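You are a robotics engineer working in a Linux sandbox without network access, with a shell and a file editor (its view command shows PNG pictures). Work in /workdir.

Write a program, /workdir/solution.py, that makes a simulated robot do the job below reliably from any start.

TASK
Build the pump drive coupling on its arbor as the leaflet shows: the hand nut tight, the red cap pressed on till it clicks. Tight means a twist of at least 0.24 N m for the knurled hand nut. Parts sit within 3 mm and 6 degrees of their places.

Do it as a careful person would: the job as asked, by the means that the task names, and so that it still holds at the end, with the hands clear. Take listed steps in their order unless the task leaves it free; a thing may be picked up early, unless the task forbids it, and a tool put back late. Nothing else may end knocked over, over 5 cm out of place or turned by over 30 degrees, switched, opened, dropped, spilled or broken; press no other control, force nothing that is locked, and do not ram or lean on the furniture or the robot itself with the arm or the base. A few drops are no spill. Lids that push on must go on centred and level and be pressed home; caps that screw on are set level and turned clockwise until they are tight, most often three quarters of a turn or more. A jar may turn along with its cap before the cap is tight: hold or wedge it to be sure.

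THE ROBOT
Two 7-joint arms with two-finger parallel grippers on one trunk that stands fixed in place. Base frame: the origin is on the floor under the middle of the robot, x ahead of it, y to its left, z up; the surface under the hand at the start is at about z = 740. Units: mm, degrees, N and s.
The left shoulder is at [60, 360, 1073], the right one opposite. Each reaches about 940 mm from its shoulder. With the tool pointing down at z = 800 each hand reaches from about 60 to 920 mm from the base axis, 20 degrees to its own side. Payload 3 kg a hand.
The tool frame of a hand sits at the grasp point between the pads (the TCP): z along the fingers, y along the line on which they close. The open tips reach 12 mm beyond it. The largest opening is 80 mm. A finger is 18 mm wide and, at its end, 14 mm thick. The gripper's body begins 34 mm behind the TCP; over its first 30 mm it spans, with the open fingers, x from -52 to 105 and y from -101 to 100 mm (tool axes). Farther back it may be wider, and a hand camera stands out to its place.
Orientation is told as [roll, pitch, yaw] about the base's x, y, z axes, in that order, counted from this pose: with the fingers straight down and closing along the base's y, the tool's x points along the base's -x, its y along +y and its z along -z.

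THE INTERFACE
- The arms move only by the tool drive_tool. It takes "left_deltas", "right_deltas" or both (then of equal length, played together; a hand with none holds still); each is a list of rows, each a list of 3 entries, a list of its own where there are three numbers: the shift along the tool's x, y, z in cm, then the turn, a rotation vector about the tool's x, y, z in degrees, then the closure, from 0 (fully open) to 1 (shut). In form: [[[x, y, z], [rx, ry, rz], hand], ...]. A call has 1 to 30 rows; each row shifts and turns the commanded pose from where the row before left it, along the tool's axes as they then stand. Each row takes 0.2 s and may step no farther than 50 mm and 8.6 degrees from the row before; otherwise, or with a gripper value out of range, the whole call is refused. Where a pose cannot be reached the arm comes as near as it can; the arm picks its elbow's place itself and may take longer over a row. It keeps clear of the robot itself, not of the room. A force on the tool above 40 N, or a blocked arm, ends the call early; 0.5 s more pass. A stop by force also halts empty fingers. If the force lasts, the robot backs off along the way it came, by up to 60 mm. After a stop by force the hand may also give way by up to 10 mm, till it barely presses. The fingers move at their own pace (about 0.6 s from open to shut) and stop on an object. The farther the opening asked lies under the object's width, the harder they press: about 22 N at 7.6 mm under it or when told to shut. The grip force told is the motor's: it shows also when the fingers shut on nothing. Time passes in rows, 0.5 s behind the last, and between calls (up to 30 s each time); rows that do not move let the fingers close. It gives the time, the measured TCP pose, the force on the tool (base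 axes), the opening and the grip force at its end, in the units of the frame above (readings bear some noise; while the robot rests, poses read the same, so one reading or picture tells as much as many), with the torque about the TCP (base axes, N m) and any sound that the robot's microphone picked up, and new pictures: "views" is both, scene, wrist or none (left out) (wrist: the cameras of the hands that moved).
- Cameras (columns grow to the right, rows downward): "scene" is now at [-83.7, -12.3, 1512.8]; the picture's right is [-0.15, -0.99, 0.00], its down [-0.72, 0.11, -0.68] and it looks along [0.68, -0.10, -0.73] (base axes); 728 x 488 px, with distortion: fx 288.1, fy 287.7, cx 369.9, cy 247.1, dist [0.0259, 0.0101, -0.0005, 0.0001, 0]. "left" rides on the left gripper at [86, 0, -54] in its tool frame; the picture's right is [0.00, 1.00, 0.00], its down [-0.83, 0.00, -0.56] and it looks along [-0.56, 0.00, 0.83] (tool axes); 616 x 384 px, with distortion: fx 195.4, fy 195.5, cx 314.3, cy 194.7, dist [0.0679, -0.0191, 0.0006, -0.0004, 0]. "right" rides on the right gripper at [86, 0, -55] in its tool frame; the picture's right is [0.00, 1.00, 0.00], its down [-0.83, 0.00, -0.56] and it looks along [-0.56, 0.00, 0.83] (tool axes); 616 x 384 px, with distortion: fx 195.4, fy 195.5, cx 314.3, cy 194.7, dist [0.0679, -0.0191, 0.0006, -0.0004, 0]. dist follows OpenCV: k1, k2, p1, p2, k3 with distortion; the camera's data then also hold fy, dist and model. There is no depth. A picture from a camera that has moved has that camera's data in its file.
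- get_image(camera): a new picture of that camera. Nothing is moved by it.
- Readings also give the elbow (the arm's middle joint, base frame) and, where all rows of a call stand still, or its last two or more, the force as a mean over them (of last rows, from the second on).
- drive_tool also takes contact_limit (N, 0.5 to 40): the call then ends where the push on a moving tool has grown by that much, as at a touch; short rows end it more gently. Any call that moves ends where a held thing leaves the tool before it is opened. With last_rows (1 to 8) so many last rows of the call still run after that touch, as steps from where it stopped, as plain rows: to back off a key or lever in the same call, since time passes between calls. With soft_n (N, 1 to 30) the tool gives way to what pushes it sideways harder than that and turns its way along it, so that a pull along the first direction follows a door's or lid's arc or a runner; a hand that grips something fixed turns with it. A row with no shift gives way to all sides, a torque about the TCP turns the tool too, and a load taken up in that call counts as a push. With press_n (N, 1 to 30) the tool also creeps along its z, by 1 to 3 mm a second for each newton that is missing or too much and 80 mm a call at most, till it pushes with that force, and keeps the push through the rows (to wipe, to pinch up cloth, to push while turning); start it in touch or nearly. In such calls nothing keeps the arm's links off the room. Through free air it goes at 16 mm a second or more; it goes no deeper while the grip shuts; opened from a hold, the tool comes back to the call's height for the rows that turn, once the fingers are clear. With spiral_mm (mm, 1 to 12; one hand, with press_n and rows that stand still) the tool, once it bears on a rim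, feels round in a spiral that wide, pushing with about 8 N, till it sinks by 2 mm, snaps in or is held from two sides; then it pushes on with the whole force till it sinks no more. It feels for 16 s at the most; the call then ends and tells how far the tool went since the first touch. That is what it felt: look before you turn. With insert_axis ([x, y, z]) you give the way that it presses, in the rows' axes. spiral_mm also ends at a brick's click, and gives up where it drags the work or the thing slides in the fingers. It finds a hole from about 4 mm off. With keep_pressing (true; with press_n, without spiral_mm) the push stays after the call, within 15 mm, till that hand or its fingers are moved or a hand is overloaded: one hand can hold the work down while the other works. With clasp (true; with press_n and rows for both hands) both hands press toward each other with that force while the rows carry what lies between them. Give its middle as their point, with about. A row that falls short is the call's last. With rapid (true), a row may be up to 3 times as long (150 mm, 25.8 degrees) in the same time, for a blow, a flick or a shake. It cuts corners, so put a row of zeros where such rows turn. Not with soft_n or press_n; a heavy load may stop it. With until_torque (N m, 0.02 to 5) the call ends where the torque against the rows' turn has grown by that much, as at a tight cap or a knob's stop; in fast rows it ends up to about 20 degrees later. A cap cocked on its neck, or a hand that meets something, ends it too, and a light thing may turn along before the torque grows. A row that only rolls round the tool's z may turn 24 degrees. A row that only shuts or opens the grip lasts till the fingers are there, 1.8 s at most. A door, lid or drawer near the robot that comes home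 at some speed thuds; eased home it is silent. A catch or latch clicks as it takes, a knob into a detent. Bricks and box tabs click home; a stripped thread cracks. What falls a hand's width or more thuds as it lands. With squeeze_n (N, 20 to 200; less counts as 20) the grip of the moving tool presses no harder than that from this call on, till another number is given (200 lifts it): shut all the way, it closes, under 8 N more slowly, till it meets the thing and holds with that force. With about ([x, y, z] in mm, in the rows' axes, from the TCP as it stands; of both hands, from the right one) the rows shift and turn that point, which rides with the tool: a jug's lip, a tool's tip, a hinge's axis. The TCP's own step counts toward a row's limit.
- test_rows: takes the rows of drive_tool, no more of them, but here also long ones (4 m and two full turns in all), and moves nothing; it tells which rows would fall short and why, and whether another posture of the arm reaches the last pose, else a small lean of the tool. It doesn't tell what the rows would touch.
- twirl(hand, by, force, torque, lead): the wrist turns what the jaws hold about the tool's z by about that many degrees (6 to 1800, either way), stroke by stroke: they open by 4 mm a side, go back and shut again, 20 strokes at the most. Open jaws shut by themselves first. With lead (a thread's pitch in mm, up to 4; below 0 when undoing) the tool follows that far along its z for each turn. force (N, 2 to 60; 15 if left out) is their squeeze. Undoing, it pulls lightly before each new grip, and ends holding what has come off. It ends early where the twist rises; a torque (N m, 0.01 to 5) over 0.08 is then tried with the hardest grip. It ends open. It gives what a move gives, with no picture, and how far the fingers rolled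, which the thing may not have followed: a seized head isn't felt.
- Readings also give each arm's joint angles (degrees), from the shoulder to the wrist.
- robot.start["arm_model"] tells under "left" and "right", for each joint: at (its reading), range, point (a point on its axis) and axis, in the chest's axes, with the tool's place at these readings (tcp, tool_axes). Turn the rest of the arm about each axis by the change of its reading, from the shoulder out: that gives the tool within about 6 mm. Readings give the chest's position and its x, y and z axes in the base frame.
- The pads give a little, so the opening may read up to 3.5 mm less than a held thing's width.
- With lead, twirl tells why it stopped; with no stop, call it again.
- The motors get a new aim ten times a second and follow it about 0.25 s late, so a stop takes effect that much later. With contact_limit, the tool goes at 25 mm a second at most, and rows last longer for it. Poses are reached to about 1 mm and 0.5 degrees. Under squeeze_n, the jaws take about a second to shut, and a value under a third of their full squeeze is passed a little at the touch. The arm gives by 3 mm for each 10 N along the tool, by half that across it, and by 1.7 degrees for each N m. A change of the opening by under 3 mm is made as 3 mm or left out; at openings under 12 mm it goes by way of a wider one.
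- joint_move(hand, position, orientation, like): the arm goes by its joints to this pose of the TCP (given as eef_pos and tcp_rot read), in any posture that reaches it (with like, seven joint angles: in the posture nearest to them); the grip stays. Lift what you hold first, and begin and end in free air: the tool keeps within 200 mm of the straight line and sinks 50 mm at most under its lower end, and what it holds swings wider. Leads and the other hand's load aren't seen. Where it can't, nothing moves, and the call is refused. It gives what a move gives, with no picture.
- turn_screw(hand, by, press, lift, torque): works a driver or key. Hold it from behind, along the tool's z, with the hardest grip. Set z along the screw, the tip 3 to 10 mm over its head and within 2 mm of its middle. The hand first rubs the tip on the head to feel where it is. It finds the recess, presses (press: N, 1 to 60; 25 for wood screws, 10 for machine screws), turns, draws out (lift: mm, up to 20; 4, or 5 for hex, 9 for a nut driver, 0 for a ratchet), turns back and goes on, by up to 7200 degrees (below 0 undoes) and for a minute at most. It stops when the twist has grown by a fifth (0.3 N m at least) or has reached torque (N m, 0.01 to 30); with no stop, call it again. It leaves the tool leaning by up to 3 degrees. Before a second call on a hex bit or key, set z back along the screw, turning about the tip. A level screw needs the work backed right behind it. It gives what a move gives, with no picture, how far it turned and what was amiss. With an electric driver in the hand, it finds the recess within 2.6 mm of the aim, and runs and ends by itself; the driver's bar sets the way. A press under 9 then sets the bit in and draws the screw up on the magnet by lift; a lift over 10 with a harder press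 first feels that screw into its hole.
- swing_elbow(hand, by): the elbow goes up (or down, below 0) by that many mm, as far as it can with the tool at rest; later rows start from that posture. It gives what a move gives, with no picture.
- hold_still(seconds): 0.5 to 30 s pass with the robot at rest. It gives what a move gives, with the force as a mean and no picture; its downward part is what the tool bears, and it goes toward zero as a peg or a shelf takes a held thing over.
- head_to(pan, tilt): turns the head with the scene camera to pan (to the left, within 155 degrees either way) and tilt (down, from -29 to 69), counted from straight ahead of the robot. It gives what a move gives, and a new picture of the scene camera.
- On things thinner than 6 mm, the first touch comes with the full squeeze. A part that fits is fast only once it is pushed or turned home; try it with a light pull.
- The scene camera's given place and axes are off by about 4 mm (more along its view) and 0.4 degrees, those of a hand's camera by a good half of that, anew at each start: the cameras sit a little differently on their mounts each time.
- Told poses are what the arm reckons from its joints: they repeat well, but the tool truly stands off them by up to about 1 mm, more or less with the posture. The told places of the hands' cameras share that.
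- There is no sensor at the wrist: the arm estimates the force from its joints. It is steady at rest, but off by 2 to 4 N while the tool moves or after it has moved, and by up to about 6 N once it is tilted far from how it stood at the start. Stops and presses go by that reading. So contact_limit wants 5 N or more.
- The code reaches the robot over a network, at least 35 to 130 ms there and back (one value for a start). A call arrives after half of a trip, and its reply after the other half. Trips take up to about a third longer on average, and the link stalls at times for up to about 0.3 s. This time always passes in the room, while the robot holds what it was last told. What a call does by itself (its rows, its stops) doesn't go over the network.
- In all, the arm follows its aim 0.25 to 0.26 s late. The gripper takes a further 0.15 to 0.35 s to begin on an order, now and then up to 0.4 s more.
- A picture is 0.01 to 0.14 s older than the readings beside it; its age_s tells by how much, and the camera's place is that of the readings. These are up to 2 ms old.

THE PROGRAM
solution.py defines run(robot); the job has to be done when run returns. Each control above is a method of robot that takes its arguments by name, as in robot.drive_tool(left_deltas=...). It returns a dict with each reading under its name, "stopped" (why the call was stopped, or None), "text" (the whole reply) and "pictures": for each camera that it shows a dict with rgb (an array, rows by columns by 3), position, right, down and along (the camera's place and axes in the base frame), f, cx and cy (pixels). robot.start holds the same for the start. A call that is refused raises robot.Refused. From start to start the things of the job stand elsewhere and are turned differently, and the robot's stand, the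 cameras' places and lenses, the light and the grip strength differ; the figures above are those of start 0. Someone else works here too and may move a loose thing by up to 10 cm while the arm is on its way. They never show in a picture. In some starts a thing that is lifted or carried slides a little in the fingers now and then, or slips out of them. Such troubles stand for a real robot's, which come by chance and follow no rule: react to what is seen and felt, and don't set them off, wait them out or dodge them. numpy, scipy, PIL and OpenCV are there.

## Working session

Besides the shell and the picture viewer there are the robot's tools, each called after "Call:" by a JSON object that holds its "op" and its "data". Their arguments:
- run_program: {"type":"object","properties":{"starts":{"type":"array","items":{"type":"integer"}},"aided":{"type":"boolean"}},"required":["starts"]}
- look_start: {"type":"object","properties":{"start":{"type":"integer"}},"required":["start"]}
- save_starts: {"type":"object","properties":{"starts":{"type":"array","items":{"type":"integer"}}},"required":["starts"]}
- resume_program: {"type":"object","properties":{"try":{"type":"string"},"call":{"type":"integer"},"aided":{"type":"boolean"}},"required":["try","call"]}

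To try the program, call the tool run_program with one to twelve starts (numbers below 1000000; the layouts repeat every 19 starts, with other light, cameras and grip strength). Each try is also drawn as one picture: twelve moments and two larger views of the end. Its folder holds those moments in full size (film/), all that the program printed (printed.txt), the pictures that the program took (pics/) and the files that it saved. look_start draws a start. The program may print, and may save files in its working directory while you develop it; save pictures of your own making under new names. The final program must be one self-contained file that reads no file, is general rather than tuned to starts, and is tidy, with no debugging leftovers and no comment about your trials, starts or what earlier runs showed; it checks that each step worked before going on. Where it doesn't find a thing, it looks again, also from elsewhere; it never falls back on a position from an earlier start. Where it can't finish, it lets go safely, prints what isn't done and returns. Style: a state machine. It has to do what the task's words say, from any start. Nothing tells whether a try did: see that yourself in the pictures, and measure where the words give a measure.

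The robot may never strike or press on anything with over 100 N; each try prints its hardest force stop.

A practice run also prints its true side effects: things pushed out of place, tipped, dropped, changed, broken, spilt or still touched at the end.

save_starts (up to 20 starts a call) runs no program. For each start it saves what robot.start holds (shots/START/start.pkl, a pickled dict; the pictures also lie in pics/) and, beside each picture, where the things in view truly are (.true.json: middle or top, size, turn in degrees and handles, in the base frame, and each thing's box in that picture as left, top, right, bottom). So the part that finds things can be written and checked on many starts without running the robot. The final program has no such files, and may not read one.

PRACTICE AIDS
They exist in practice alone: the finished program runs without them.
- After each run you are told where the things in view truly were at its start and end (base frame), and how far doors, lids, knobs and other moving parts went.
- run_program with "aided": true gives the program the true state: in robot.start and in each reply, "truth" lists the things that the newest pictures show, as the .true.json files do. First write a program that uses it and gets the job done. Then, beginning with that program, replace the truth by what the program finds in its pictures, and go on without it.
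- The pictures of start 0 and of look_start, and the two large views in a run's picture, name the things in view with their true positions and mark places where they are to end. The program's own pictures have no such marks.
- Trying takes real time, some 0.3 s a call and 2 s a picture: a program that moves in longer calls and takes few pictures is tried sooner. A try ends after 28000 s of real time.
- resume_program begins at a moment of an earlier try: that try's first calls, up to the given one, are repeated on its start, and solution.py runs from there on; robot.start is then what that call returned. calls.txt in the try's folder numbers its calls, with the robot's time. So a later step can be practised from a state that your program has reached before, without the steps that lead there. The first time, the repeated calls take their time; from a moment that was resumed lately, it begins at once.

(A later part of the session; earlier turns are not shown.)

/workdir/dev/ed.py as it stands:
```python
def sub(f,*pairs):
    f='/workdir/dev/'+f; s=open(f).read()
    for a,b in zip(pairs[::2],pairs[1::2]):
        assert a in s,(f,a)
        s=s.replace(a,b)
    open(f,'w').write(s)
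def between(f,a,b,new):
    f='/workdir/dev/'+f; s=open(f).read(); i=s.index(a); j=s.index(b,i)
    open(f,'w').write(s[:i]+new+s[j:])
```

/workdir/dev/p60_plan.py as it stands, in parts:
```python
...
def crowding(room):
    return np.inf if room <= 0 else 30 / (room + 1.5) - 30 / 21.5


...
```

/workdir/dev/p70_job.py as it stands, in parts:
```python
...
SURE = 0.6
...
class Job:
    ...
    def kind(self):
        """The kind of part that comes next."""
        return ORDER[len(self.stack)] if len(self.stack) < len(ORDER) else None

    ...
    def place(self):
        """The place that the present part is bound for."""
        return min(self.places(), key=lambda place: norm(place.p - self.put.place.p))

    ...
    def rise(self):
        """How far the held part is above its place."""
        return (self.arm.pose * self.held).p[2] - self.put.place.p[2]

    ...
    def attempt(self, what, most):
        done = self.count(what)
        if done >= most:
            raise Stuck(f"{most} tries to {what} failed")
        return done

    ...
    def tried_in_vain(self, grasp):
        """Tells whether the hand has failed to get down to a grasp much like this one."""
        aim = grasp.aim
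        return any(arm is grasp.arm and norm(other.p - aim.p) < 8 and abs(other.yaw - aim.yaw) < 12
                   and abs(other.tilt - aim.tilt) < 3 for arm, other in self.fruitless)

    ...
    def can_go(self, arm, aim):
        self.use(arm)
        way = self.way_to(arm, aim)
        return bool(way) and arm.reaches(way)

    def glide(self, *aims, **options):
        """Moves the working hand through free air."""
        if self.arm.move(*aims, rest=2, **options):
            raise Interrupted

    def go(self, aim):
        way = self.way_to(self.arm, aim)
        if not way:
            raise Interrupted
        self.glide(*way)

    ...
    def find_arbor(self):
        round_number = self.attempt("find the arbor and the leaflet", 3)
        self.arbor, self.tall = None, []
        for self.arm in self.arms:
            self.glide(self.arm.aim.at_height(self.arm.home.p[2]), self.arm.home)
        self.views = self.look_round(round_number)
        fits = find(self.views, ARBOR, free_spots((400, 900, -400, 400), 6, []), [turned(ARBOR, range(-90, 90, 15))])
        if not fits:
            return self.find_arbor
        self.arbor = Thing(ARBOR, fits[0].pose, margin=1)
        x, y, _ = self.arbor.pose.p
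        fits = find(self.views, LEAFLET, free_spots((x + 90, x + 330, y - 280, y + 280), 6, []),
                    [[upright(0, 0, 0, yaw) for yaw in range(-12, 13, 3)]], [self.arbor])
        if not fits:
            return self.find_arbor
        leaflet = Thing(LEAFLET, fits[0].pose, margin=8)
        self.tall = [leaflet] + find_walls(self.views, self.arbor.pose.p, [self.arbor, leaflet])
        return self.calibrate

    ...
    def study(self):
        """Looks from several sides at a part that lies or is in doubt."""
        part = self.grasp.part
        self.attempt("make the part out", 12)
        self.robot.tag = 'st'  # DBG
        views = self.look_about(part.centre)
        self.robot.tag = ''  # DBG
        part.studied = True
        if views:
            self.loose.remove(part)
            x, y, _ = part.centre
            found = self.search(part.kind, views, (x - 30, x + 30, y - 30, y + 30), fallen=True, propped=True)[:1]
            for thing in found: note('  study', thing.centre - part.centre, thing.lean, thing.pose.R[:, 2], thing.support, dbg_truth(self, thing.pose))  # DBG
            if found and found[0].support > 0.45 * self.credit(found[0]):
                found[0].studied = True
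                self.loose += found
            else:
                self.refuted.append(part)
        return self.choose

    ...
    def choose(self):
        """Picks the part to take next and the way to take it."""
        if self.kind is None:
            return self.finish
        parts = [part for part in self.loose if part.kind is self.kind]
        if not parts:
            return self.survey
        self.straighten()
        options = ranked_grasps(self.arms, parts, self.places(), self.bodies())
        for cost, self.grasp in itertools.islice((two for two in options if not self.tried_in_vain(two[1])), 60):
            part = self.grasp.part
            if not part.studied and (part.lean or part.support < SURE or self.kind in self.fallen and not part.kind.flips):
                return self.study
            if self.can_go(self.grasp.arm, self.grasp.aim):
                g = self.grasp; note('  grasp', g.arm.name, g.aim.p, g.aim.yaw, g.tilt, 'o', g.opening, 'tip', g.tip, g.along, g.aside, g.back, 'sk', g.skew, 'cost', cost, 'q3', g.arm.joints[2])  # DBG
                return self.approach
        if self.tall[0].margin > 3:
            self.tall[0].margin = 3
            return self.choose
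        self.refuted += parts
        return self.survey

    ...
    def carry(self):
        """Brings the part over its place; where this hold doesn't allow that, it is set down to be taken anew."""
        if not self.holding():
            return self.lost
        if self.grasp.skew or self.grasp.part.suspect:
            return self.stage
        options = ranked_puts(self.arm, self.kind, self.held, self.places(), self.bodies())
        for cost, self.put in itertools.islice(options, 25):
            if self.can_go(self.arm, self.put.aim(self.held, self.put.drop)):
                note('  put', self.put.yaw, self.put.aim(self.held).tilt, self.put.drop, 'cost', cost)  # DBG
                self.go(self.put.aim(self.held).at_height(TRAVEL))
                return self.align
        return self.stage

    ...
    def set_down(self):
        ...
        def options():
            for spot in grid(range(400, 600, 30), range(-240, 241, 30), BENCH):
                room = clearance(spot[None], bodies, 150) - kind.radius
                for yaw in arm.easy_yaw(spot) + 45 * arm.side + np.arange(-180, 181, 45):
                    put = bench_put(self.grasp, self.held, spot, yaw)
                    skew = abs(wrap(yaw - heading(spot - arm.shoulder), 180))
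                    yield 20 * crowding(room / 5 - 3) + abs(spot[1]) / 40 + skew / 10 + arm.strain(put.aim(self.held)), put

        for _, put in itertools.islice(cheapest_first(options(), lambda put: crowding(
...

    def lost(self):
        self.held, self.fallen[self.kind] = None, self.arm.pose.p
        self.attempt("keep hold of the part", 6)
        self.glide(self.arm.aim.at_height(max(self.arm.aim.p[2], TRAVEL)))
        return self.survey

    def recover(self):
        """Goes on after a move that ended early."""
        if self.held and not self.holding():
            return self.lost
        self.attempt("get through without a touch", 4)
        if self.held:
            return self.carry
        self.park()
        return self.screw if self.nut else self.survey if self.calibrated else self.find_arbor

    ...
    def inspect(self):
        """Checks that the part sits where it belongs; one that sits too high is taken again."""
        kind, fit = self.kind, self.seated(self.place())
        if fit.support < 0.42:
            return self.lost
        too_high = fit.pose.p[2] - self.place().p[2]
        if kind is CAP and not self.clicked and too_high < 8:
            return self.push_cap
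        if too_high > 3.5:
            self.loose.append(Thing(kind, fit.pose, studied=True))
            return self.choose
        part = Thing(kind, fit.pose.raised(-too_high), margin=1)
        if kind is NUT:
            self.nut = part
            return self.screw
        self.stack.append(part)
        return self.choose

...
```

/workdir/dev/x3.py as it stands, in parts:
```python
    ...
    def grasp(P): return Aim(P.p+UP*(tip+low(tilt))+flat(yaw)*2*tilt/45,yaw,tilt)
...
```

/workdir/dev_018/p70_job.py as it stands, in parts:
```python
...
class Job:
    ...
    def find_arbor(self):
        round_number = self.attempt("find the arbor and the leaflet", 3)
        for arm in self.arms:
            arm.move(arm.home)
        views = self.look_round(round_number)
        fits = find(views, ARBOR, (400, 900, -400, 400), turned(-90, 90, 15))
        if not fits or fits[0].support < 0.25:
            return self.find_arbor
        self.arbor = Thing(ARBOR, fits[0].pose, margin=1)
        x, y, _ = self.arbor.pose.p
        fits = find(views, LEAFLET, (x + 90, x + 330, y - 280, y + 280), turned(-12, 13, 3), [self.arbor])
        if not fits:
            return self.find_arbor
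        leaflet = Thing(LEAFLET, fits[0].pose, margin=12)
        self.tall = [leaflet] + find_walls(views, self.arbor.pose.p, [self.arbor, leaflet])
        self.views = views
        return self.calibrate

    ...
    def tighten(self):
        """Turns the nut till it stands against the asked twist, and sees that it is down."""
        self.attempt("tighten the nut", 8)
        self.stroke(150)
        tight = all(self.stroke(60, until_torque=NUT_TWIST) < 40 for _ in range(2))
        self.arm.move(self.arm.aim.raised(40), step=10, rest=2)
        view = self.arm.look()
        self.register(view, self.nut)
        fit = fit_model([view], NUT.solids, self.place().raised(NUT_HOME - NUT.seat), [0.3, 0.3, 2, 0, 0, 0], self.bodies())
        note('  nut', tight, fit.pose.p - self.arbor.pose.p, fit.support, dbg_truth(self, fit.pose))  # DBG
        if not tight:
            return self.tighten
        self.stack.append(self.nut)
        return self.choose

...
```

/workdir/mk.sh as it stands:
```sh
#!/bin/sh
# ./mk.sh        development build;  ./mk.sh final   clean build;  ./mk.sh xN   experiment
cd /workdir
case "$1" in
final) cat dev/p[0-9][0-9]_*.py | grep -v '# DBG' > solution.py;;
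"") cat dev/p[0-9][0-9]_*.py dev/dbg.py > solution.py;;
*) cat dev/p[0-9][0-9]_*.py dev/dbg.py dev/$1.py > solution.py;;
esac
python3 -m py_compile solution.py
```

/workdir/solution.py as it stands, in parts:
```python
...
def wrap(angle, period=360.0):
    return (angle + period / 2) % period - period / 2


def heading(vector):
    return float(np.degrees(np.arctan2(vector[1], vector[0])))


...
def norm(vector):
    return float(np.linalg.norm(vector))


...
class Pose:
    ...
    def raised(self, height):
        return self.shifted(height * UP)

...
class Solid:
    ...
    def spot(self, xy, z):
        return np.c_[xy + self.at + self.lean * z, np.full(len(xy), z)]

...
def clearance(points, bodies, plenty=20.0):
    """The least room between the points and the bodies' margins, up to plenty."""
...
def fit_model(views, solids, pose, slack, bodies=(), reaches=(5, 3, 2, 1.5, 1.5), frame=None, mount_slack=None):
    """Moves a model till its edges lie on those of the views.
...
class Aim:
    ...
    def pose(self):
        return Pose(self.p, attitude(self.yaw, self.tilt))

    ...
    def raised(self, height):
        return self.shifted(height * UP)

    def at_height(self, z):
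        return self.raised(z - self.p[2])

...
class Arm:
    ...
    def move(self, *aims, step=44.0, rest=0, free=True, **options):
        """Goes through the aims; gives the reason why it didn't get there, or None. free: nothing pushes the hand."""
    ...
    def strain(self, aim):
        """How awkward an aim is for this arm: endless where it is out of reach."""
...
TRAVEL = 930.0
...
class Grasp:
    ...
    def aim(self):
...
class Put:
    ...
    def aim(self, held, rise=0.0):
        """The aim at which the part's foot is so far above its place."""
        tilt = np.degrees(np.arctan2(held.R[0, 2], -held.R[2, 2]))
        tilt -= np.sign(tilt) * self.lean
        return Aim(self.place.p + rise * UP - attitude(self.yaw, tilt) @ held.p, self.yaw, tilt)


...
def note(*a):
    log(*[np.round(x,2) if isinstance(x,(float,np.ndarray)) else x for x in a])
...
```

```bash
cd /workdir/dev; cat > /tmp/e.py <<'E'
from ed import *
f='p70_job.py'
between(f,'    def lost(self):','    def recover(self):','''    def lost(self):
        """The part has left the fingers; over its place it may have fallen home."""
        self.held, self.fallen[self.kind] = None, self.arm.pose.p
        self.attempt("keep hold of the part", 6)
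        self.glide(self.arm.aim.at_height(max(self.arm.aim.p[2], TRAVEL)))
        over_place = self.put and norm((self.arm.pose.p - self.put.place.p)[:2]) < 40
        return self.inspect if over_place else self.survey

''')
sub(f,'''        if fit.support < 0.42:
            return self.lost
''','''        if fit.support < 0.42:
            self.fallen[kind] = fit.pose.p
            return self.survey
''',
'''        self.loose.remove(part)
        arm.move(arm.aim.raised(20)''','''        self.loose.remove(part)
        self.put, self.clicked = None, False
        arm.move(arm.aim.raised(20)''',
'''        for self.arm in self.arms:
            self.glide(self.arm.aim.at_height(self.arm.home.p[2]), self.arm.home)
''','''        for arm in self.arms:
            self.arm = arm
            self.glide(arm.aim.at_height(arm.home.p[2]), arm.home)
''')
E
PYTHONPATH=. python3 /tmp/e.py; cd ..; ./mk.sh final; awk 'length>120{print FILENAME":"FNR": "length}' solution.py; wc solution.py; awk 'length>120' solution.py; python3 -m pyflakes solution.py 2>&1 | head
```

```text
solution.py:744: 122
solution.py:1070: 124
solution.py:1564: 123
solution.py:1659: 123
solution.py:1739: 121
solution.py:1841: 122
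 1881 10664 89059 solution.py
        fit = fit_model([view], kind.solids, start, [1.5, 1, 3, 0, 2 if swing else 0.5, 0], bodies, (6, 4, 2, 1.5), frame)
        for (early, first), (late, last) in sorted(itertools.product(firsts, lasts), key=lambda two: two[0][0] + two[1][0]):
            if not part.studied and (part.lean or part.support < SURE or self.kind in self.fallen and not part.kind.flips):
                    yield 20 * crowding(room / 5 - 3) + abs(spot[1]) / 40 + skew / 10 + arm.strain(put.aim(self.held)), put
            stopped = arm.move(arm.aim.raised((put.drop or -1.5) - slid - before), step=2.5, free=False, contact_limit=7)
        """Turns the nut till it stands against the asked twist, and sees that it is down. A weak grip takes more goes."""
python3.13: No module named pyflakes
```

```bash
cd /workdir/dev; cat > /tmp/e.py <<'E'
from ed import *
sub('p40_find.py','''        fit = fit_model([view], kind.solids, start, [1.5, 1, 3, 0, 2 if swing else 0.5, 0], bodies, (6, 4, 2, 1.5), frame)
''','''        slack = [1.5, 1, 3, 0, 2 if swing else 0.5, 0]
        fit = fit_model([view], kind.solids, start, slack, bodies, (6, 4, 2, 1.5), frame)
''')
sub('p60_plan.py','''        for (early, first), (late, last) in sorted(itertools.product(firsts, lasts), key=lambda two: two[0][0] + two[1][0]):
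''','''        pairs = sorted(itertools.product(firsts, lasts), key=lambda pair: pair[0][0] + pair[1][0])
        for (early, first), (late, last) in pairs:
''')
f='p70_job.py'
sub(f,'''            if not part.studied and (part.lean or part.support < SURE or self.kind in self.fallen and not part.kind.flips):
''','''            maybe_overturned = self.kind in self.fallen and not self.kind.flips
            if not part.studied and (part.lean or part.support < SURE or maybe_overturned):
''',
'''                room = clearance(spot[None], bodies, 150) - kind.radius
''','''                room = clearance(spot[None], bodies, 150) - kind.radius
                cost = 20 * crowding(room / 5 - 3) + abs(spot[1]) / 40
''',
'''                    skew = abs(wrap(yaw - heading(spot - arm.shoulder), 180))
                    yield 20 * crowding(room / 5 - 3) + abs(spot[1]) / 40 + skew / 10 + arm.strain(put.aim(self.held)), put
''','''                    sideways = abs(wrap(yaw - heading(spot - arm.shoulder), 180))
                    yield cost + sideways / 10 + arm.strain(put.aim(self.held)), put
''',
'''            stopped = arm.move(arm.aim.raised((put.drop or -1.5) - slid - before), step=2.5, free=False, contact_limit=7)
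            note('  down', round(self.rise(), 1), bool(stopped), ''','''            arm.move(arm.aim.raised((put.drop or -1.5) - slid - before), step=2.5, free=False, contact_limit=7)
            note('  down', round(self.rise(), 1), ''',
'''"""Turns the nut till it stands against the asked twist, and sees that it is down. A weak grip takes more goes."""''',
'''"""Turns the nut till it stands against the asked twist, and sees that it is down."""''',
'''        for cost, self.grasp in itertools.islice((two for two in options if not self.tried_in_vain(two[1])), 60):
            part = self.grasp.part
''','''        for _, grasp in itertools.islice((two for two in options if not self.tried_in_vain(two[1])), 60):
            cost = _  # DBG
            self.grasp, part = grasp, grasp.part
''',
'''            if self.can_go(self.grasp.arm, self.grasp.aim):''','''            if self.can_go(grasp.arm, grasp.aim):''',
'''        for cost, self.put in itertools.islice(options, 25):
            if self.can_go(self.arm, self.put.aim(self.held, self.put.drop)):
                note('  put', self.put.yaw, self.put.aim(self.held).tilt, self.put.drop, 'cost', cost)  # DBG
                self.go(self.put.aim(self.held).at_height(TRAVEL))
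''','''        for _, put in itertools.islice(options, 25):
            if self.can_go(self.arm, put.aim(self.held, put.drop)):
                note('  put', put.yaw, put.aim(self.held).tilt, put.drop, 'cost', _)  # DBG
                self.put = put
                self.go(put.aim(self.held).at_height(TRAVEL))
''')
E
PYTHONPATH=. python3 /tmp/e.py; cd ..; ./mk.sh final; awk 'length>120' solution.py; grep -n "note(\|dbg\|robot.tag\|robot.seen" solution.py; cp solution.py /workdir/dev_old/final_a.py
```

```text
(no output)
```

Call:
{"op": "run_program", "data": {"starts": [62,63,64,65,66,67,68,69,70,71]}}

```text
start 62: the program ran to its end; ended at 857 s after 373 calls; force stops 0; side effects: none; picture: runs/036_start62/film.png
truly, at the start (base frame, mm): drive pin middle [678.0, 366.0, 762.0], turned -130.0 degrees; coupling bush middle [741.0, -247.0, 757.0], turned -156.0 degrees; drive pin middle [740.0, 118.0, 762.0], turned 80.0 degrees; coupling bush middle [783.0, -197.0, 757.0], turned -94.0 degrees; drive pin middle [745.0, -123.0, 762.0], turned 57.0 degrees; coupling bush middle [633.0, -435.0, 757.0], turned 70.0 degrees; drive pin middle [745.0, -41.0, 762.0], turned 15.0 degrees; coupling bush middle [737.0, -411.0, 757.0], turned -102.0 degrees; square-bore drive hub middle [577.0, 214.0, 753.0], turned 35.0 degrees; spacer collar middle [524.0, -41.0, 745.0], turned 164.0 degrees; pump-side hub middle [616.0, -213.0, 756.0], turned 163.0 degrees; thrust washer middle [582.0, -361.0, 754.0], turned -92.0 degrees; knurled hand nut middle [461.0, -113.0, 748.0], turned 132.0 degrees; thread guard cap middle [759.0, 56.0, 747.0], turned -173.0 degrees; pin rack middle [725.0, 240.0, 750.0], turned -90.0 degrees; washer stand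 middle [582.0, -361.0, 746.0], turned -92.0 degrees
truly, at the end (base frame, mm): drive pin middle [662.0, 11.0, 788.0], turned -59.0 degrees; coupling bush middle [610.0, 12.0, 793.0], turned -65.0 degrees; drive pin middle [608.0, -40.0, 788.0], turned 91.0 degrees; coupling bush middle [608.0, -40.0, 793.0], turned 102.0 degrees; coupling bush middle [660.0, -42.0, 793.0], turned -1.0 degrees; drive pin middle [610.0, 12.0, 788.0], turned 12.0 degrees; coupling bush middle [662.0, 10.0, 793.0], turned -91.0 degrees; square-bore drive hub middle [635.0, -15.0, 777.0], turned -1.0 degrees; pump-side hub middle [635.0, -15.0, 816.0], turned -93.0 degrees; thrust washer middle [636.0, -15.0, 834.0], turned 12.0 degrees; knurled hand nut middle [635.0, -15.0, 844.0], turned 52.0 degrees; thread guard cap middle [635.0, -15.0, 863.0], turned 122.0 degrees
The coupling is built.

start 63: the program ran to its end; ended at 1131 s after 494 calls; force stops 0; side effects: none; picture: runs/036_start63/film.png
truly, at the start (base frame, mm): drive pin middle [650.0, 279.0, 762.0], turned -104.0 degrees; coupling bush middle [543.0, 19.0, 757.0], turned 41.0 degrees; drive pin middle [765.0, 6.0, 762.0], turned 105.0 degrees; coupling bush middle [531.0, -52.0, 757.0], turned -46.0 degrees; drive pin middle [822.0, 208.0, 762.0], turned -9.0 degrees; coupling bush middle [711.0, -275.0, 757.0], turned 63.0 degrees; drive pin middle [490.0, -62.0, 762.0], turned -140.0 degrees; coupling bush middle [804.0, -374.0, 757.0], turned 0.0 degrees; square-bore drive hub middle [614.0, 135.0, 753.0], turned -87.0 degrees; spacer collar middle [482.0, 1.0, 745.0], turned 98.0 degrees; pump-side hub middle [575.0, -215.0, 756.0], turned 72.0 degrees; thrust washer middle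 [545.0, -347.0, 754.0], turned -73.0 degrees; knurled hand nut middle [752.0, -196.0, 748.0], turned -91.0 degrees; thread guard cap middle [578.0, 232.0, 747.0], turned -81.0 degrees; washer stand middle [545.0, -347.0, 746.0], turned -73.0 degrees
truly, at the end (base frame, mm): drive pin middle [661.0, -38.0, 788.0], turned -26.0 degrees; coupling bush middle [609.0, -91.0, 793.0], turned -99.0 degrees; drive pin middle [609.0, -38.0, 788.0], turned 45.0 degrees; coupling bush middle [609.0, -39.0, 793.0], turned -62.0 degrees; drive pin middle [609.0, -91.0, 788.0], turned 55.0 degrees; coupling bush middle [661.0, -91.0, 793.0], turned -46.0 degrees; drive pin middle [661.0, -90.0, 788.0], turned 169.0 degrees; coupling bush middle [661.0, -39.0, 793.0], turned -70.0 degrees; square-bore drive hub middle [635.0, -64.0, 777.0], turned 90.0 degrees; pump-side hub middle [635.0, -65.0, 816.0], turned 90.0 degrees; thrust washer middle [635.0, -65.0, 834.0], turned -18.0 degrees; knurled hand nut middle [635.0, -65.0, 844.0], turned 50.0 degrees; thread guard cap middle [635.0, -65.0, 863.0], turned -109.0 degrees
The coupling is built.

start 64: the program ran to its end; ended at 859 s after 375 calls; force stops 0; side effects: none; picture: runs/036_start64/film.png
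truly, at the start (base frame, mm): drive pin middle [393.0, 161.0, 762.0], turned -109.0 degrees; coupling bush middle [789.0, 30.0, 757.0], turned -129.0 degrees; drive pin middle [589.0, 427.0, 762.0], turned 77.0 degrees; coupling bush middle [667.0, -320.0, 757.0], turned 83.0 degrees; drive pin middle [726.0, 101.0, 762.0], turned 99.0 degrees; coupling bush middle [681.0, -19.0, 757.0], turned -78.0 degrees; drive pin middle [776.0, 73.0, 762.0], turned -6.0 degrees; coupling bush middle [634.0, -108.0, 757.0], turned 52.0 degrees; square-bore drive hub middle [571.0, 298.0, 753.0], turned 83.0 degrees; spacer collar middle [459.0, 131.0, 745.0], turned 80.0 degrees; pump-side hub middle [525.0, -106.0, 756.0], turned -117.0 degrees; thrust washer middle [516.0, -246.0, 754.0], turned -100.0 degrees; knurled hand nut middle [641.0, -212.0, 748.0], turned -55.0 degrees; thread guard cap middle [773.0, 270.0, 747.0], turned -136.0 degrees; pin rack middle [725.0, 340.0, 750.0], turned -90.0 degrees; washer stand middle [516.0, -246.0, 746.0], turned -100.0 degrees
truly, at the end (base frame, mm): drive pin middle [661.0, 111.0, 788.0], turned 1.0 degrees; coupling bush middle [662.0, 111.0, 793.0], turned 51.0 degrees; coupling bush middle [609.0, 111.0, 793.0], turned 161.0 degrees; drive pin middle [609.0, 59.0, 788.0], turned 128.0 degrees; coupling bush middle [609.0, 59.0, 793.0], turned -112.0 degrees; drive pin middle [609.0, 111.0, 788.0], turned -176.0 degrees; coupling bush middle [661.0, 58.0, 793.0], turned -179.0 degrees; square-bore drive hub middle [635.0, 85.0, 777.0], turned 0.0 degrees; pump-side hub middle [635.0, 85.0, 816.0], turned 0.0 degrees; thrust washer middle [635.0, 85.0, 834.0], turned 53.0 degrees; knurled hand nut middle [635.0,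 85.0, 844.0], turned -96.0 degrees; thread guard cap middle [635.0, 85.0, 863.0], turned 167.0 degrees
The coupling is built.

start 65: the program ran to its end; ended at 1231 s after 534 calls; force stops 0; side effects: none; picture: runs/036_start65/film.png
truly, at the start (base frame, mm): drive pin middle [892.0, 210.0, 762.0], turned 112.0 degrees; coupling bush middle [781.0, -26.0, 757.0], turned -125.0 degrees; drive pin middle [674.0, 110.0, 762.0], turned -8.0 degrees; coupling bush middle [725.0, -18.0, 757.0], turned 39.0 degrees; drive pin middle [516.0, 276.0, 762.0], turned -106.0 degrees; coupling bush middle [494.0, -100.0, 757.0], turned 15.0 degrees; drive pin middle [628.0, 92.0, 762.0], turned -161.0 degrees; coupling bush middle [688.0, -462.0, 757.0], turned 98.0 degrees; square-bore drive hub middle [488.0, 144.0, 753.0], turned 108.0 degrees; spacer collar middle [539.0, -23.0, 745.0], turned 11.0 degrees; pump-side hub middle [694.0, -284.0, 756.0], turned 29.0 degrees; thrust washer middle [487.0, -377.0, 754.0], turned -53.0 degrees; knurled hand nut middle [512.0, -218.0, 748.0], turned -158.0 degrees; thread guard cap middle [592.0, 87.0, 747.0], turned 140.0 degrees; washer stand middle [487.0, -377.0, 746.0], turned -53.0 degrees; pin rack middle [725.0, 190.0, 750.0], turned -90.0 degrees
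truly, at the end (base frame, mm): drive pin middle [609.0, -91.0, 788.0], turned 161.0 degrees; coupling bush middle [608.0, -90.0, 793.0], turned 117.0 degrees; drive pin middle [610.0, -39.0, 788.0], turned 29.0 degrees; coupling bush middle [610.0, -38.0, 793.0], turned -11.0 degrees; coupling bush middle [661.0, -92.0, 793.0], turned -61.0 degrees; drive pin middle [662.0, -39.0, 788.0], turned 98.0 degrees; coupling bush middle [662.0, -40.0, 793.0], turned 119.0 degrees; square-bore drive hub middle [635.0, -65.0, 777.0], turned -1.0 degrees; pump-side hub middle [635.0, -65.0, 816.0], turned 88.0 degrees; thrust washer middle [635.0, -65.0, 834.0], turned 11.0 degrees; knurled hand nut middle [635.0, -65.0, 844.0], turned 162.0 degrees; thread guard cap middle [635.0, -65.0, 863.0], turned 133.0 degrees
The coupling is built.

start 66: the program ran to its end; ended at 1280 s after 562 calls; force stops 0; side effects: none; picture: runs/036_start66/film.png
truly, at the start (base frame, mm): drive pin middle [635.0, 257.0, 762.0], turned -137.0 degrees; coupling bush middle [770.0, -58.0, 757.0], turned -99.0 degrees; drive pin middle [645.0, 210.0, 762.0], turned -146.0 degrees; coupling bush middle [647.0, -369.0, 757.0], turned 47.0 degrees; drive pin middle [773.0, 111.0, 762.0], turned 70.0 degrees; coupling bush middle [857.0, -340.0, 757.0], turned 39.0 degrees; drive pin middle [730.0, 118.0, 762.0], turned 138.0 degrees; coupling bush middle [575.0, -291.0, 757.0], turned -18.0 degrees; square-bore drive hub middle [549.0, 430.0, 753.0], turned 69.0 degrees; spacer collar middle [488.0, 125.0, 745.0], turned -130.0 degrees; pump-side hub middle [465.0, -83.0, 756.0], turned -135.0 degrees; thrust washer middle [675.0, -261.0, 754.0], turned -116.0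 degrees; knurled hand nut middle [824.0, -173.0, 748.0], turned -64.0 degrees; thread guard cap middle [807.0, 382.0, 747.0], turned 99.0 degrees; washer stand middle [675.0, -261.0, 746.0], turned -116.0 degrees
truly, at the end (base frame, mm): drive pin middle [661.0, 112.0, 788.0], turned 1.0 degrees; coupling bush middle [609.0, 59.0, 793.0], turned 55.0 degrees; drive pin middle [609.0, 111.0, 788.0], turned -109.0 degrees; coupling bush middle [661.0, 112.0, 793.0], turned 29.0 degrees; drive pin middle [609.0, 59.0, 788.0], turned 84.0 degrees; coupling bush middle [609.0, 112.0, 793.0], turned 37.0 degrees; coupling bush middle [661.0, 59.0, 793.0], turned -128.0 degrees; square-bore drive hub middle [635.0, 85.0, 777.0], turned 1.0 degrees; pump-side hub middle [635.0, 85.0, 816.0], turned -91.0 degrees; thrust washer middle [635.0, 85.0, 834.0], turned 8.0 degrees; knurled hand nut middle [635.0, 85.0, 844.0], turned -94.0 degrees; thread guard cap middle [635.0, 85.0, 863.0], turned 62.0 degrees
The coupling is built.

start 67: the program ran to its end; ended at 1093 s after 484 calls; force stops 0; side effects: none; picture: runs/036_start67/film.png
truly, at the start (base frame, mm): drive pin middle [584.0, 212.0, 762.0], turned 166.0 degrees; coupling bush middle [544.0, -479.0, 757.0], turned -148.0 degrees; drive pin middle [460.0, 114.0, 762.0], turned 124.0 degrees; coupling bush middle [765.0, -174.0, 757.0], turned -26.0 degrees; drive pin middle [768.0, -44.0, 762.0], turned -138.0 degrees; coupling bush middle [760.0, -410.0, 757.0], turned 132.0 degrees; drive pin middle [608.0, 61.0, 762.0], turned 136.0 degrees; coupling bush middle [735.0, -467.0, 757.0], turned 122.0 degrees; square-bore drive hub middle [471.0, -72.0, 753.0], turned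 -95.0 degrees; spacer collar middle [538.0, 191.0, 745.0], turned -89.0 degrees; pump-side hub middle [678.0, -283.0, 756.0], turned -162.0 degrees; thrust washer middle [610.0, -447.0, 754.0], turned -91.0 degrees; knurled hand nut middle [565.0, -254.0, 748.0], turned 36.0 degrees; thread guard cap middle [498.0, 274.0, 747.0], turned -100.0 degrees; washer stand middle [610.0, -447.0, 746.0], turned -91.0 degrees
truly, at the end (base frame, mm): drive pin middle [609.0, -141.0, 788.0], turned 106.0 degrees; coupling bush middle [661.0, -89.0, 793.0], turned -150.0 degrees; drive pin middle [661.0, -141.0, 788.0], turned -5.0 degrees; coupling bush middle [609.0, -89.0, 793.0], turned -46.0 degrees; drive pin middle [609.0, -89.0, 788.0], turned 162.0 degrees; coupling bush middle [609.0, -141.0, 793.0], turned -74.0 degrees; drive pin middle [661.0, -89.0, 788.0], turned 65.0 degrees; coupling bush middle [661.0, -141.0, 793.0], turned 41.0 degrees; square-bore drive hub middle [635.0, -115.0, 777.0], turned -90.0 degrees; pump-side hub middle [635.0, -115.0, 816.0], turned 180.0 degrees; thrust washer middle [635.0, -114.0, 834.0], turned -86.0 degrees; knurled hand nut middle [635.0, -115.0, 844.0], turned -7.0 degrees; thread guard cap middle [635.0, -115.0, 863.0], turned 168.0 degrees
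The coupling is built.

start 68: the program ran to its end; ended at 928 s after 411 calls; force stops 0; side effects: none; picture: runs/036_start68/film.png
truly, at the start (base frame, mm): drive pin middle [704.0, -29.0, 762.0], turned 41.0 degrees; coupling bush middle [769.0, -358.0, 757.0], turned 140.0 degrees; drive pin middle [470.0, 168.0, 762.0], turned 115.0 degrees; coupling bush middle [488.0, -398.0, 757.0], turned -65.0 degrees; drive pin middle [479.0, 120.0, 762.0], turned 13.0 degrees; coupling bush middle [548.0, -100.0, 757.0], turned -122.0 degrees; drive pin middle [743.0, -39.0, 762.0], turned -3.0 degrees; coupling bush middle [634.0, -130.0, 757.0], turned -106.0 degrees; square-bore drive hub middle [612.0, 173.0, 753.0], turned -67.0 degrees; spacer collar middle [536.0, 297.0, 745.0], turned -18.0 degrees; pump-side hub middle [701.0, -240.0, 756.0], turned 91.0 degrees; thrust washer middle [600.0, -324.0, 754.0], turned -89.0 degrees; knurled hand nut middle [706.0, -382.0, 748.0], turned 7.0 degrees; thread guard cap middle [447.0, -50.0, 747.0], turned -125.0 degrees; washer stand middle [600.0, -324.0, 746.0], turned -89.0 degrees; pin rack middle [725.0, 240.0, 750.0], turned -90.0 degrees
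truly, at the end (base frame, mm): drive pin middle [609.0, -41.0, 788.0], turned 100.0 degrees; coupling bush middle [609.0, 11.0, 793.0], turned -160.0 degrees; coupling bush middle [661.0, -42.0, 793.0], turned -151.0 degrees; coupling bush middle [661.0, 11.0, 793.0], turned -71.0 degrees; drive pin middle [609.0, 11.0, 788.0], turned -13.0 degrees; coupling bush middle [609.0, -41.0, 793.0], turned 98.0 degrees; square-bore drive hub middle [635.0, -15.0, 777.0], turned -90.0 degrees; spacer collar middle [635.0, -15.0, 795.0], turned -90.0 degrees; pump-side hub middle [635.0, -15.0, 816.0], turned 89.0 degrees; thrust washer middle [635.0, -16.0, 834.0], turned -15.0 degrees; knurled hand nut middle [635.0, -15.0, 844.0], turned -14.0 degrees; thread guard cap middle [635.0, -15.0, 863.0], turned -128.0 degrees
The coupling is built.

start 69: the program ran to its end; ended at 907 s after 409 calls; force stops 0; side effects: none; picture: runs/036_start69/film.png
truly, at the start (base frame, mm): drive pin middle [530.0, 139.0, 762.0], turned 31.0 degrees; coupling bush middle [769.0, 14.0, 757.0], turned -113.0 degrees; drive pin middle [663.0, 320.0, 762.0], turned 142.0 degrees; coupling bush middle [706.0, -284.0, 757.0], turned 126.0 degrees; drive pin middle [669.0, -103.0, 762.0], turned -137.0 degrees; coupling bush middle [883.0, -338.0, 757.0], turned -160.0 degrees; drive pin middle [770.0, 335.0, 762.0], turned -8.0 degrees; coupling bush middle [781.0, -288.0, 757.0], turned -108.0 degrees; square-bore drive hub middle [466.0, 15.0, 753.0], turned 65.0 degrees; spacer collar middle [840.0, 255.0, 745.0], turned 27.0 degrees; pump-side hub middle [602.0, -198.0, 756.0], turned 31.0 degrees; thrust washer middle [506.0, -327.0, 754.0], turned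 -68.0 degrees; knurled hand nut middle [735.0, -152.0, 748.0], turned -122.0 degrees; thread guard cap middle [647.0, 149.0, 747.0], turned 102.0 degrees; pin rack middle [725.0, 240.0, 750.0], turned -90.0 degrees; washer stand middle [506.0, -327.0, 746.0], turned -68.0 degrees
truly, at the end (base frame, mm): drive pin middle [661.0, 12.0, 788.0], turned 131.0 degrees; coupling bush middle [609.0, -40.0, 793.0], turned -78.0 degrees; coupling bush middle [661.0, -41.0, 793.0], turned -75.0 degrees; drive pin middle [609.0, 12.0, 788.0], turned -117.0 degrees; coupling bush middle [609.0, 12.0, 793.0], turned 85.0 degrees; drive pin middle [609.0, -40.0, 788.0], turned 2.0 degrees; coupling bush middle [661.0, 12.0, 793.0], turned 138.0 degrees; square-bore drive hub middle [635.0, -14.0, 777.0], turned 90.0 degrees; pump-side hub middle [635.0, -15.0, 816.0], turned 179.0 degrees; thrust washer middle [635.0, -15.0, 834.0], turned 16.0 degrees; knurled hand nut middle [635.0, -15.0, 844.0], turned -99.0 degrees; thread guard cap middle [635.0, -15.0, 863.0], turned 148.0 degrees
The coupling is built.

start 70: the program ran to its end; ended at 1082 s after 478 calls; force stops 0; side effects: none; picture: runs/036_start70/film.png
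truly, at the start (base frame, mm): drive pin middle [604.0, 165.0, 762.0], turned -94.0 degrees; coupling bush middle [652.0, -508.0, 757.0], turned 112.0 degrees; drive pin middle [724.0, 254.0, 762.0], turned -11.0 degrees; coupling bush middle [836.0, -330.0, 757.0], turned -161.0 degrees; drive pin middle [703.0, 51.0, 762.0], turned 105.0 degrees; coupling bush middle [663.0, -424.0, 757.0], turned 119.0 degrees; drive pin middle [944.0, 265.0, 762.0], turned 176.0 degrees; coupling bush middle [856.0, -451.0, 757.0], turned -130.0 degrees; square-bore drive hub middle [521.0, 38.0, 753.0], turned 163.0 degrees; spacer collar middle [686.0, 386.0, 745.0], turned 132.0 degrees; pump-side hub middle [740.0, -214.0, 756.0], turned -129.0 degrees; thrust washer middle [498.0, -351.0, 754.0], turned -74.0 degrees; knurled hand nut middle [798.0, -49.0, 748.0], turned 24.0 degrees; thread guard cap middle [847.0, 76.0, 747.0], turned 50.0 degrees; washer stand middle [498.0, -351.0, 746.0], turned -74.0 degrees
truly, at the end (base frame, mm): drive pin middle [711.0, -91.0, 788.0], turned 25.0 degrees; coupling bush middle [711.0, -39.0, 793.0], turned 113.0 degrees; drive pin middle [659.0, -39.0, 788.0], turned 139.0 degrees; coupling bush middle [659.0, -38.0, 793.0], turned -167.0 degrees; drive pin middle [711.0, -39.0, 788.0], turned -115.0 degrees; coupling bush middle [711.0, -91.0, 793.0], turned 19.0 degrees; drive pin middle [659.0, -91.0, 788.0], turned -136.0 degrees; coupling bush middle [659.0, -91.0, 793.0], turned -75.0 degrees; square-bore drive hub middle [685.0, -65.0, 777.0], turned 180.0 degrees; pump-side hub middle [685.0, -65.0, 816.0], turned -91.0 degrees; knurled hand nut middle [685.0, -65.0, 844.0], turned -146.0 degrees; thread guard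 cap middle [685.0, -65.0, 863.0], turned 82.0 degrees
The coupling is built.

start 71: the program ran to its end; ended at 805 s after 360 calls; force stops 0; side effects: none; picture: runs/036_start71/film.png
truly, at the start (base frame, mm): drive pin middle [598.0, 249.0, 762.0], turned 0.0 degrees; coupling bush middle [604.0, -311.0, 757.0], turned -33.0 degrees; drive pin middle [557.0, 193.0, 762.0], turned 49.0 degrees; coupling bush middle [749.0, -92.0, 757.0], turned 58.0 degrees; drive pin middle [764.0, 25.0, 762.0], turned -1.0 degrees; coupling bush middle [703.0, -422.0, 757.0], turned 88.0 degrees; drive pin middle [500.0, 372.0, 762.0], turned 55.0 degrees; coupling bush middle [681.0, -230.0, 757.0], turned -159.0 degrees; square-bore drive hub middle [824.0, 344.0, 753.0], turned -101.0 degrees; spacer collar middle [449.0, 206.0, 745.0], turned -87.0 degrees; pump-side hub middle [778.0, -309.0, 756.0], turned -5.0 degrees; thrust washer middle [597.0, -176.0, 754.0], turned -98.0 degrees; knurled hand nut middle [524.0, 22.0, 748.0], turned -84.0 degrees; thread guard cap middle [777.0, 78.0, 747.0], turned 91.0 degrees; pin rack middle [725.0, 290.0, 750.0], turned -90.0 degrees; washer stand middle [597.0, -176.0, 746.0], turned -98.0 degrees
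truly, at the end (base frame, mm): drive pin middle [609.0, 9.0, 788.0], turned -90.0 degrees; coupling bush middle [662.0, 9.0, 793.0], turned -114.0 degrees; coupling bush middle [609.0, 9.0, 793.0], turned 112.0 degrees; drive pin middle [609.0, 61.0, 788.0], turned -60.0 degrees; coupling bush middle [661.0, 61.0, 793.0], turned 79.0 degrees; drive pin middle [661.0, 61.0, 788.0], turned 124.0 degrees; coupling bush middle [609.0, 61.0, 793.0], turned -99.0 degrees; square-bore drive hub middle [635.0, 35.0, 777.0], turned -180.0 degrees; pump-side hub middle [635.0, 35.0, 816.0], turned 0.0 degrees; thrust washer middle [635.0, 35.0, 834.0], turned 7.0 degrees; knurled hand nut middle [635.0, 35.0, 844.0], turned 145.0 degrees; thread guard cap middle [635.0, 35.0, 863.0], turned 37.0 degrees
The coupling is built.
```

```bash
cd /workdir; ls runs | tail -15; ls runs/036_start63* | head; cmp solution.py dev_old/final_a.py && echo same; wc -l solution.py
```

```text
035_start57
035_start58
035_start59
035_start60
035_start61
036_start62
036_start63
036_start64
036_start65
036_start66
036_start67
036_start68
036_start69
036_start70
036_start71
calls.txt
film
film.png
pics
printed.txt
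solution.py
same
1886 solution.py
```

```bash
cd /workdir; for d in runs/036_start*; do echo "== $d"; cat $d/printed.txt | tail -8; wc -l $d/calls.txt; done; head -30 runs/036_start63*/calls.txt
```

```text
== runs/036_start62
The coupling is built.
373 runs/036_start62/calls.txt
== runs/036_start63
The coupling is built.
494 runs/036_start63/calls.txt
== runs/036_start64
The coupling is built.
375 runs/036_start64/calls.txt
== runs/036_start65
The coupling is built.
534 runs/036_start65/calls.txt
== runs/036_start66
The coupling is built.
562 runs/036_start66/calls.txt
== runs/036_start67
The coupling is built.
484 runs/036_start67/calls.txt
== runs/036_start68
The coupling is built.
411 runs/036_start68/calls.txt
== runs/036_start69
The coupling is built.
409 runs/036_start69/calls.txt
== runs/036_start70
The coupling is built.
478 runs/036_start70/calls.txt
== runs/036_start71
The coupling is built.
360 runs/036_start71/calls.txt
1 3.6 s drive_tool
2 6.6 s drive_tool
3 10.1 s drive_tool
4 10.2 s get_image
5 13.1 s drive_tool
6 13.2 s get_image
7 16.2 s drive_tool
8 16.3 s get_image
9 19.2 s drive_tool
10 19.3 s get_image
11 23.2 s drive_tool
12 26.7 s drive_tool
13 26.8 s get_image
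14 29.7 s drive_tool
15 29.8 s get_image
16 32.7 s drive_tool
17 32.8 s get_image
18 35.7 s drive_tool
19 35.8 s get_image
20 44.2 s drive_tool
21 44.3 s get_image
22 47.9 s drive_tool
23 48.1 s get_image
24 51.7 s drive_tool
25 51.8 s get_image
26 58.7 s drive_tool
27 59.9 s drive_tool
28 64.2 s drive_tool
29 64.4 s get_image
30 68.0 s drive_tool
```

```bash
cd /workdir; for d in runs/036_start*; do echo "== $d"; awk '{$1="";$2="";$3="";print}' $d/calls.txt | sort | uniq -c | sort -rn | head -12; done
```

```text
== runs/036_start62
    272    drive_tool
     72    get_image
     28    test_rows
      1    joint_move
== runs/036_start63
    329    drive_tool
    112    get_image
     52    test_rows
      1    joint_move
== runs/036_start64
    264    drive_tool
     76    get_image
     32    test_rows
      3    joint_move
== runs/036_start65
    357    drive_tool
    120    get_image
     52    test_rows
      5    joint_move
== runs/036_start66
    369    drive_tool
    130    get_image
     59    test_rows
      4    joint_move
== runs/036_start67
    322    drive_tool
    114    get_image
     46    test_rows
      2    joint_move
== runs/036_start68
    282    drive_tool
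     93    get_image
     34    test_rows
      2    joint_move
== runs/036_start69
    286    drive_tool
     91    get_image
     31    test_rows
      1    joint_move
== runs/036_start70
    326    drive_tool
    111    get_image
     41    test_rows
== runs/036_start71
    252    drive_tool
     75    get_image
     32    test_rows
      1    joint_move
```

View /workdir/runs/036_start66/film.png

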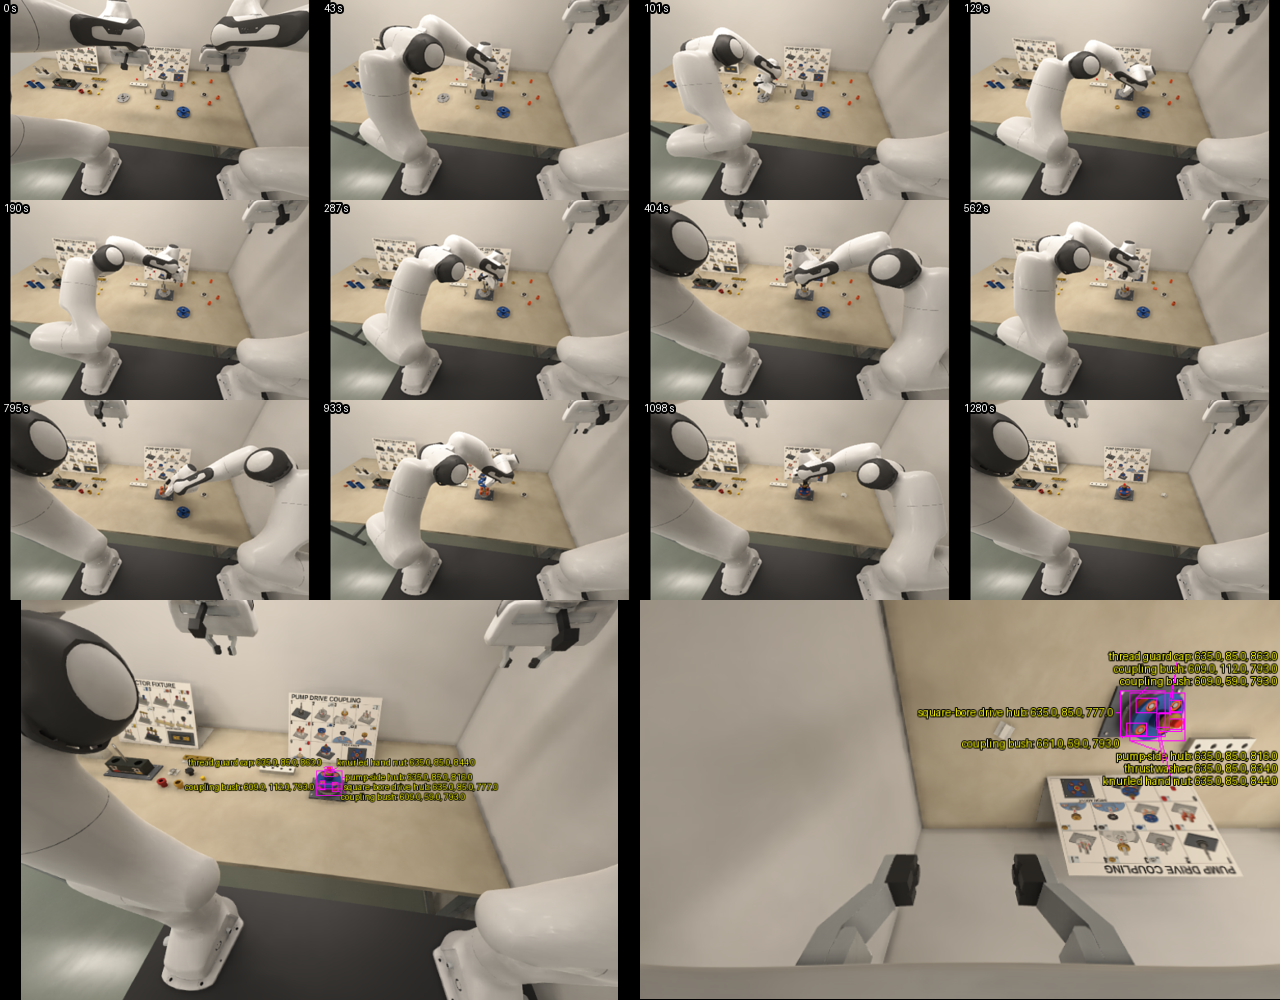

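```bash
cd /workdir; ls runs/036_start66/pics | head -20; ls runs/036_start66/pics | wc -l; cat runs/036_start66/pics/$(ls runs/036_start66/pics | grep json | head -3 | tail -1); cat dev/an.sh; sed -n 1,60p dev/g2.py
```

```text
000_left.json
000_left.png
000_right.json
000_right.png
000_scene.json
000_scene.png
005_right.json
005_right.png
008_right.json
008_right.png
010_right.json
010_right.png
013_right.json
013_right.png
017_left.json
017_left.png
019_left.json
019_left.png
022_left.json
022_left.png
266
{"position": [-86.6, 10.4, 1509.6], "right": [0.1338, -0.991, 0.0], "down": [-0.7556, -0.102, -0.647], "along": [0.6412, 0.0865, -0.7625], "f": 289.2, "cx": 369.9, "cy": 247.1, "fy": 288.8, "dist": [0.0259, 0.0101, -0.0005, 0.0001, 0], "model": "radial", "age_s": 0.029}#!/bin/sh
for d in runs/$1; do python3 dev/tl.py $(basename $d) 9000 | grep -v "^#[a-z ]* \(FIND_ARBOR \)\?g([^)]*) \(p([^)]*) \)\?\(sp>[-0-9.]* \)\?insp $" | grep -v "^#None\|^#nut g([^)]*) insp insp nut True [^A-Z]*$" | sed 's/ T(pin \[[^]]*\] 180)//g; s/ T(bush \[[^]]*\] 180)//g' | cut -c1-${2:-500}; grep -q "snap" $d/log.txt || echo NOSNAP; done
import glob,re,sys
for pat in sys.argv[1:]:
  for f in sorted(glob.glob('runs/'+pat+'/log.txt')):
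    L=open(f).read().split('\n')
    for i,l in enumerate(L):
        if l.startswith('STATE'): state=l
        if l.startswith('  grasp'): g=l
        if l.startswith('   DROP at') and 'left the tool' in L[i+1]:
            m=re.findall(r'\[(.*?)\]',l); h=0 if 'grasp left' in g else 1
            p=[float(x) for x in m[h].split(',')]; q=[float(x) for x in re.search(r'\[(.*?)\]',g)[1].split()]
            t=next((x for x in L[i:i+60] if 'TILTED' in x and "'tilt': 90" in x),'')
            c=re.search(r"'centre': \[(.*?)\]",t); c=c and [float(x) for x in c[1].split(',')]
            print(f[5:16],state[6:],'rise %.0f far %.0f'%(p[2]-q[2],((p[0]-q[0])**2+(p[1]-q[1])**2)**.5),'rolled %.0f'%(((p[0]-c[0])**2+(p[1]-c[1])**2)**.5) if c else '',L[i+1][3:30])
```

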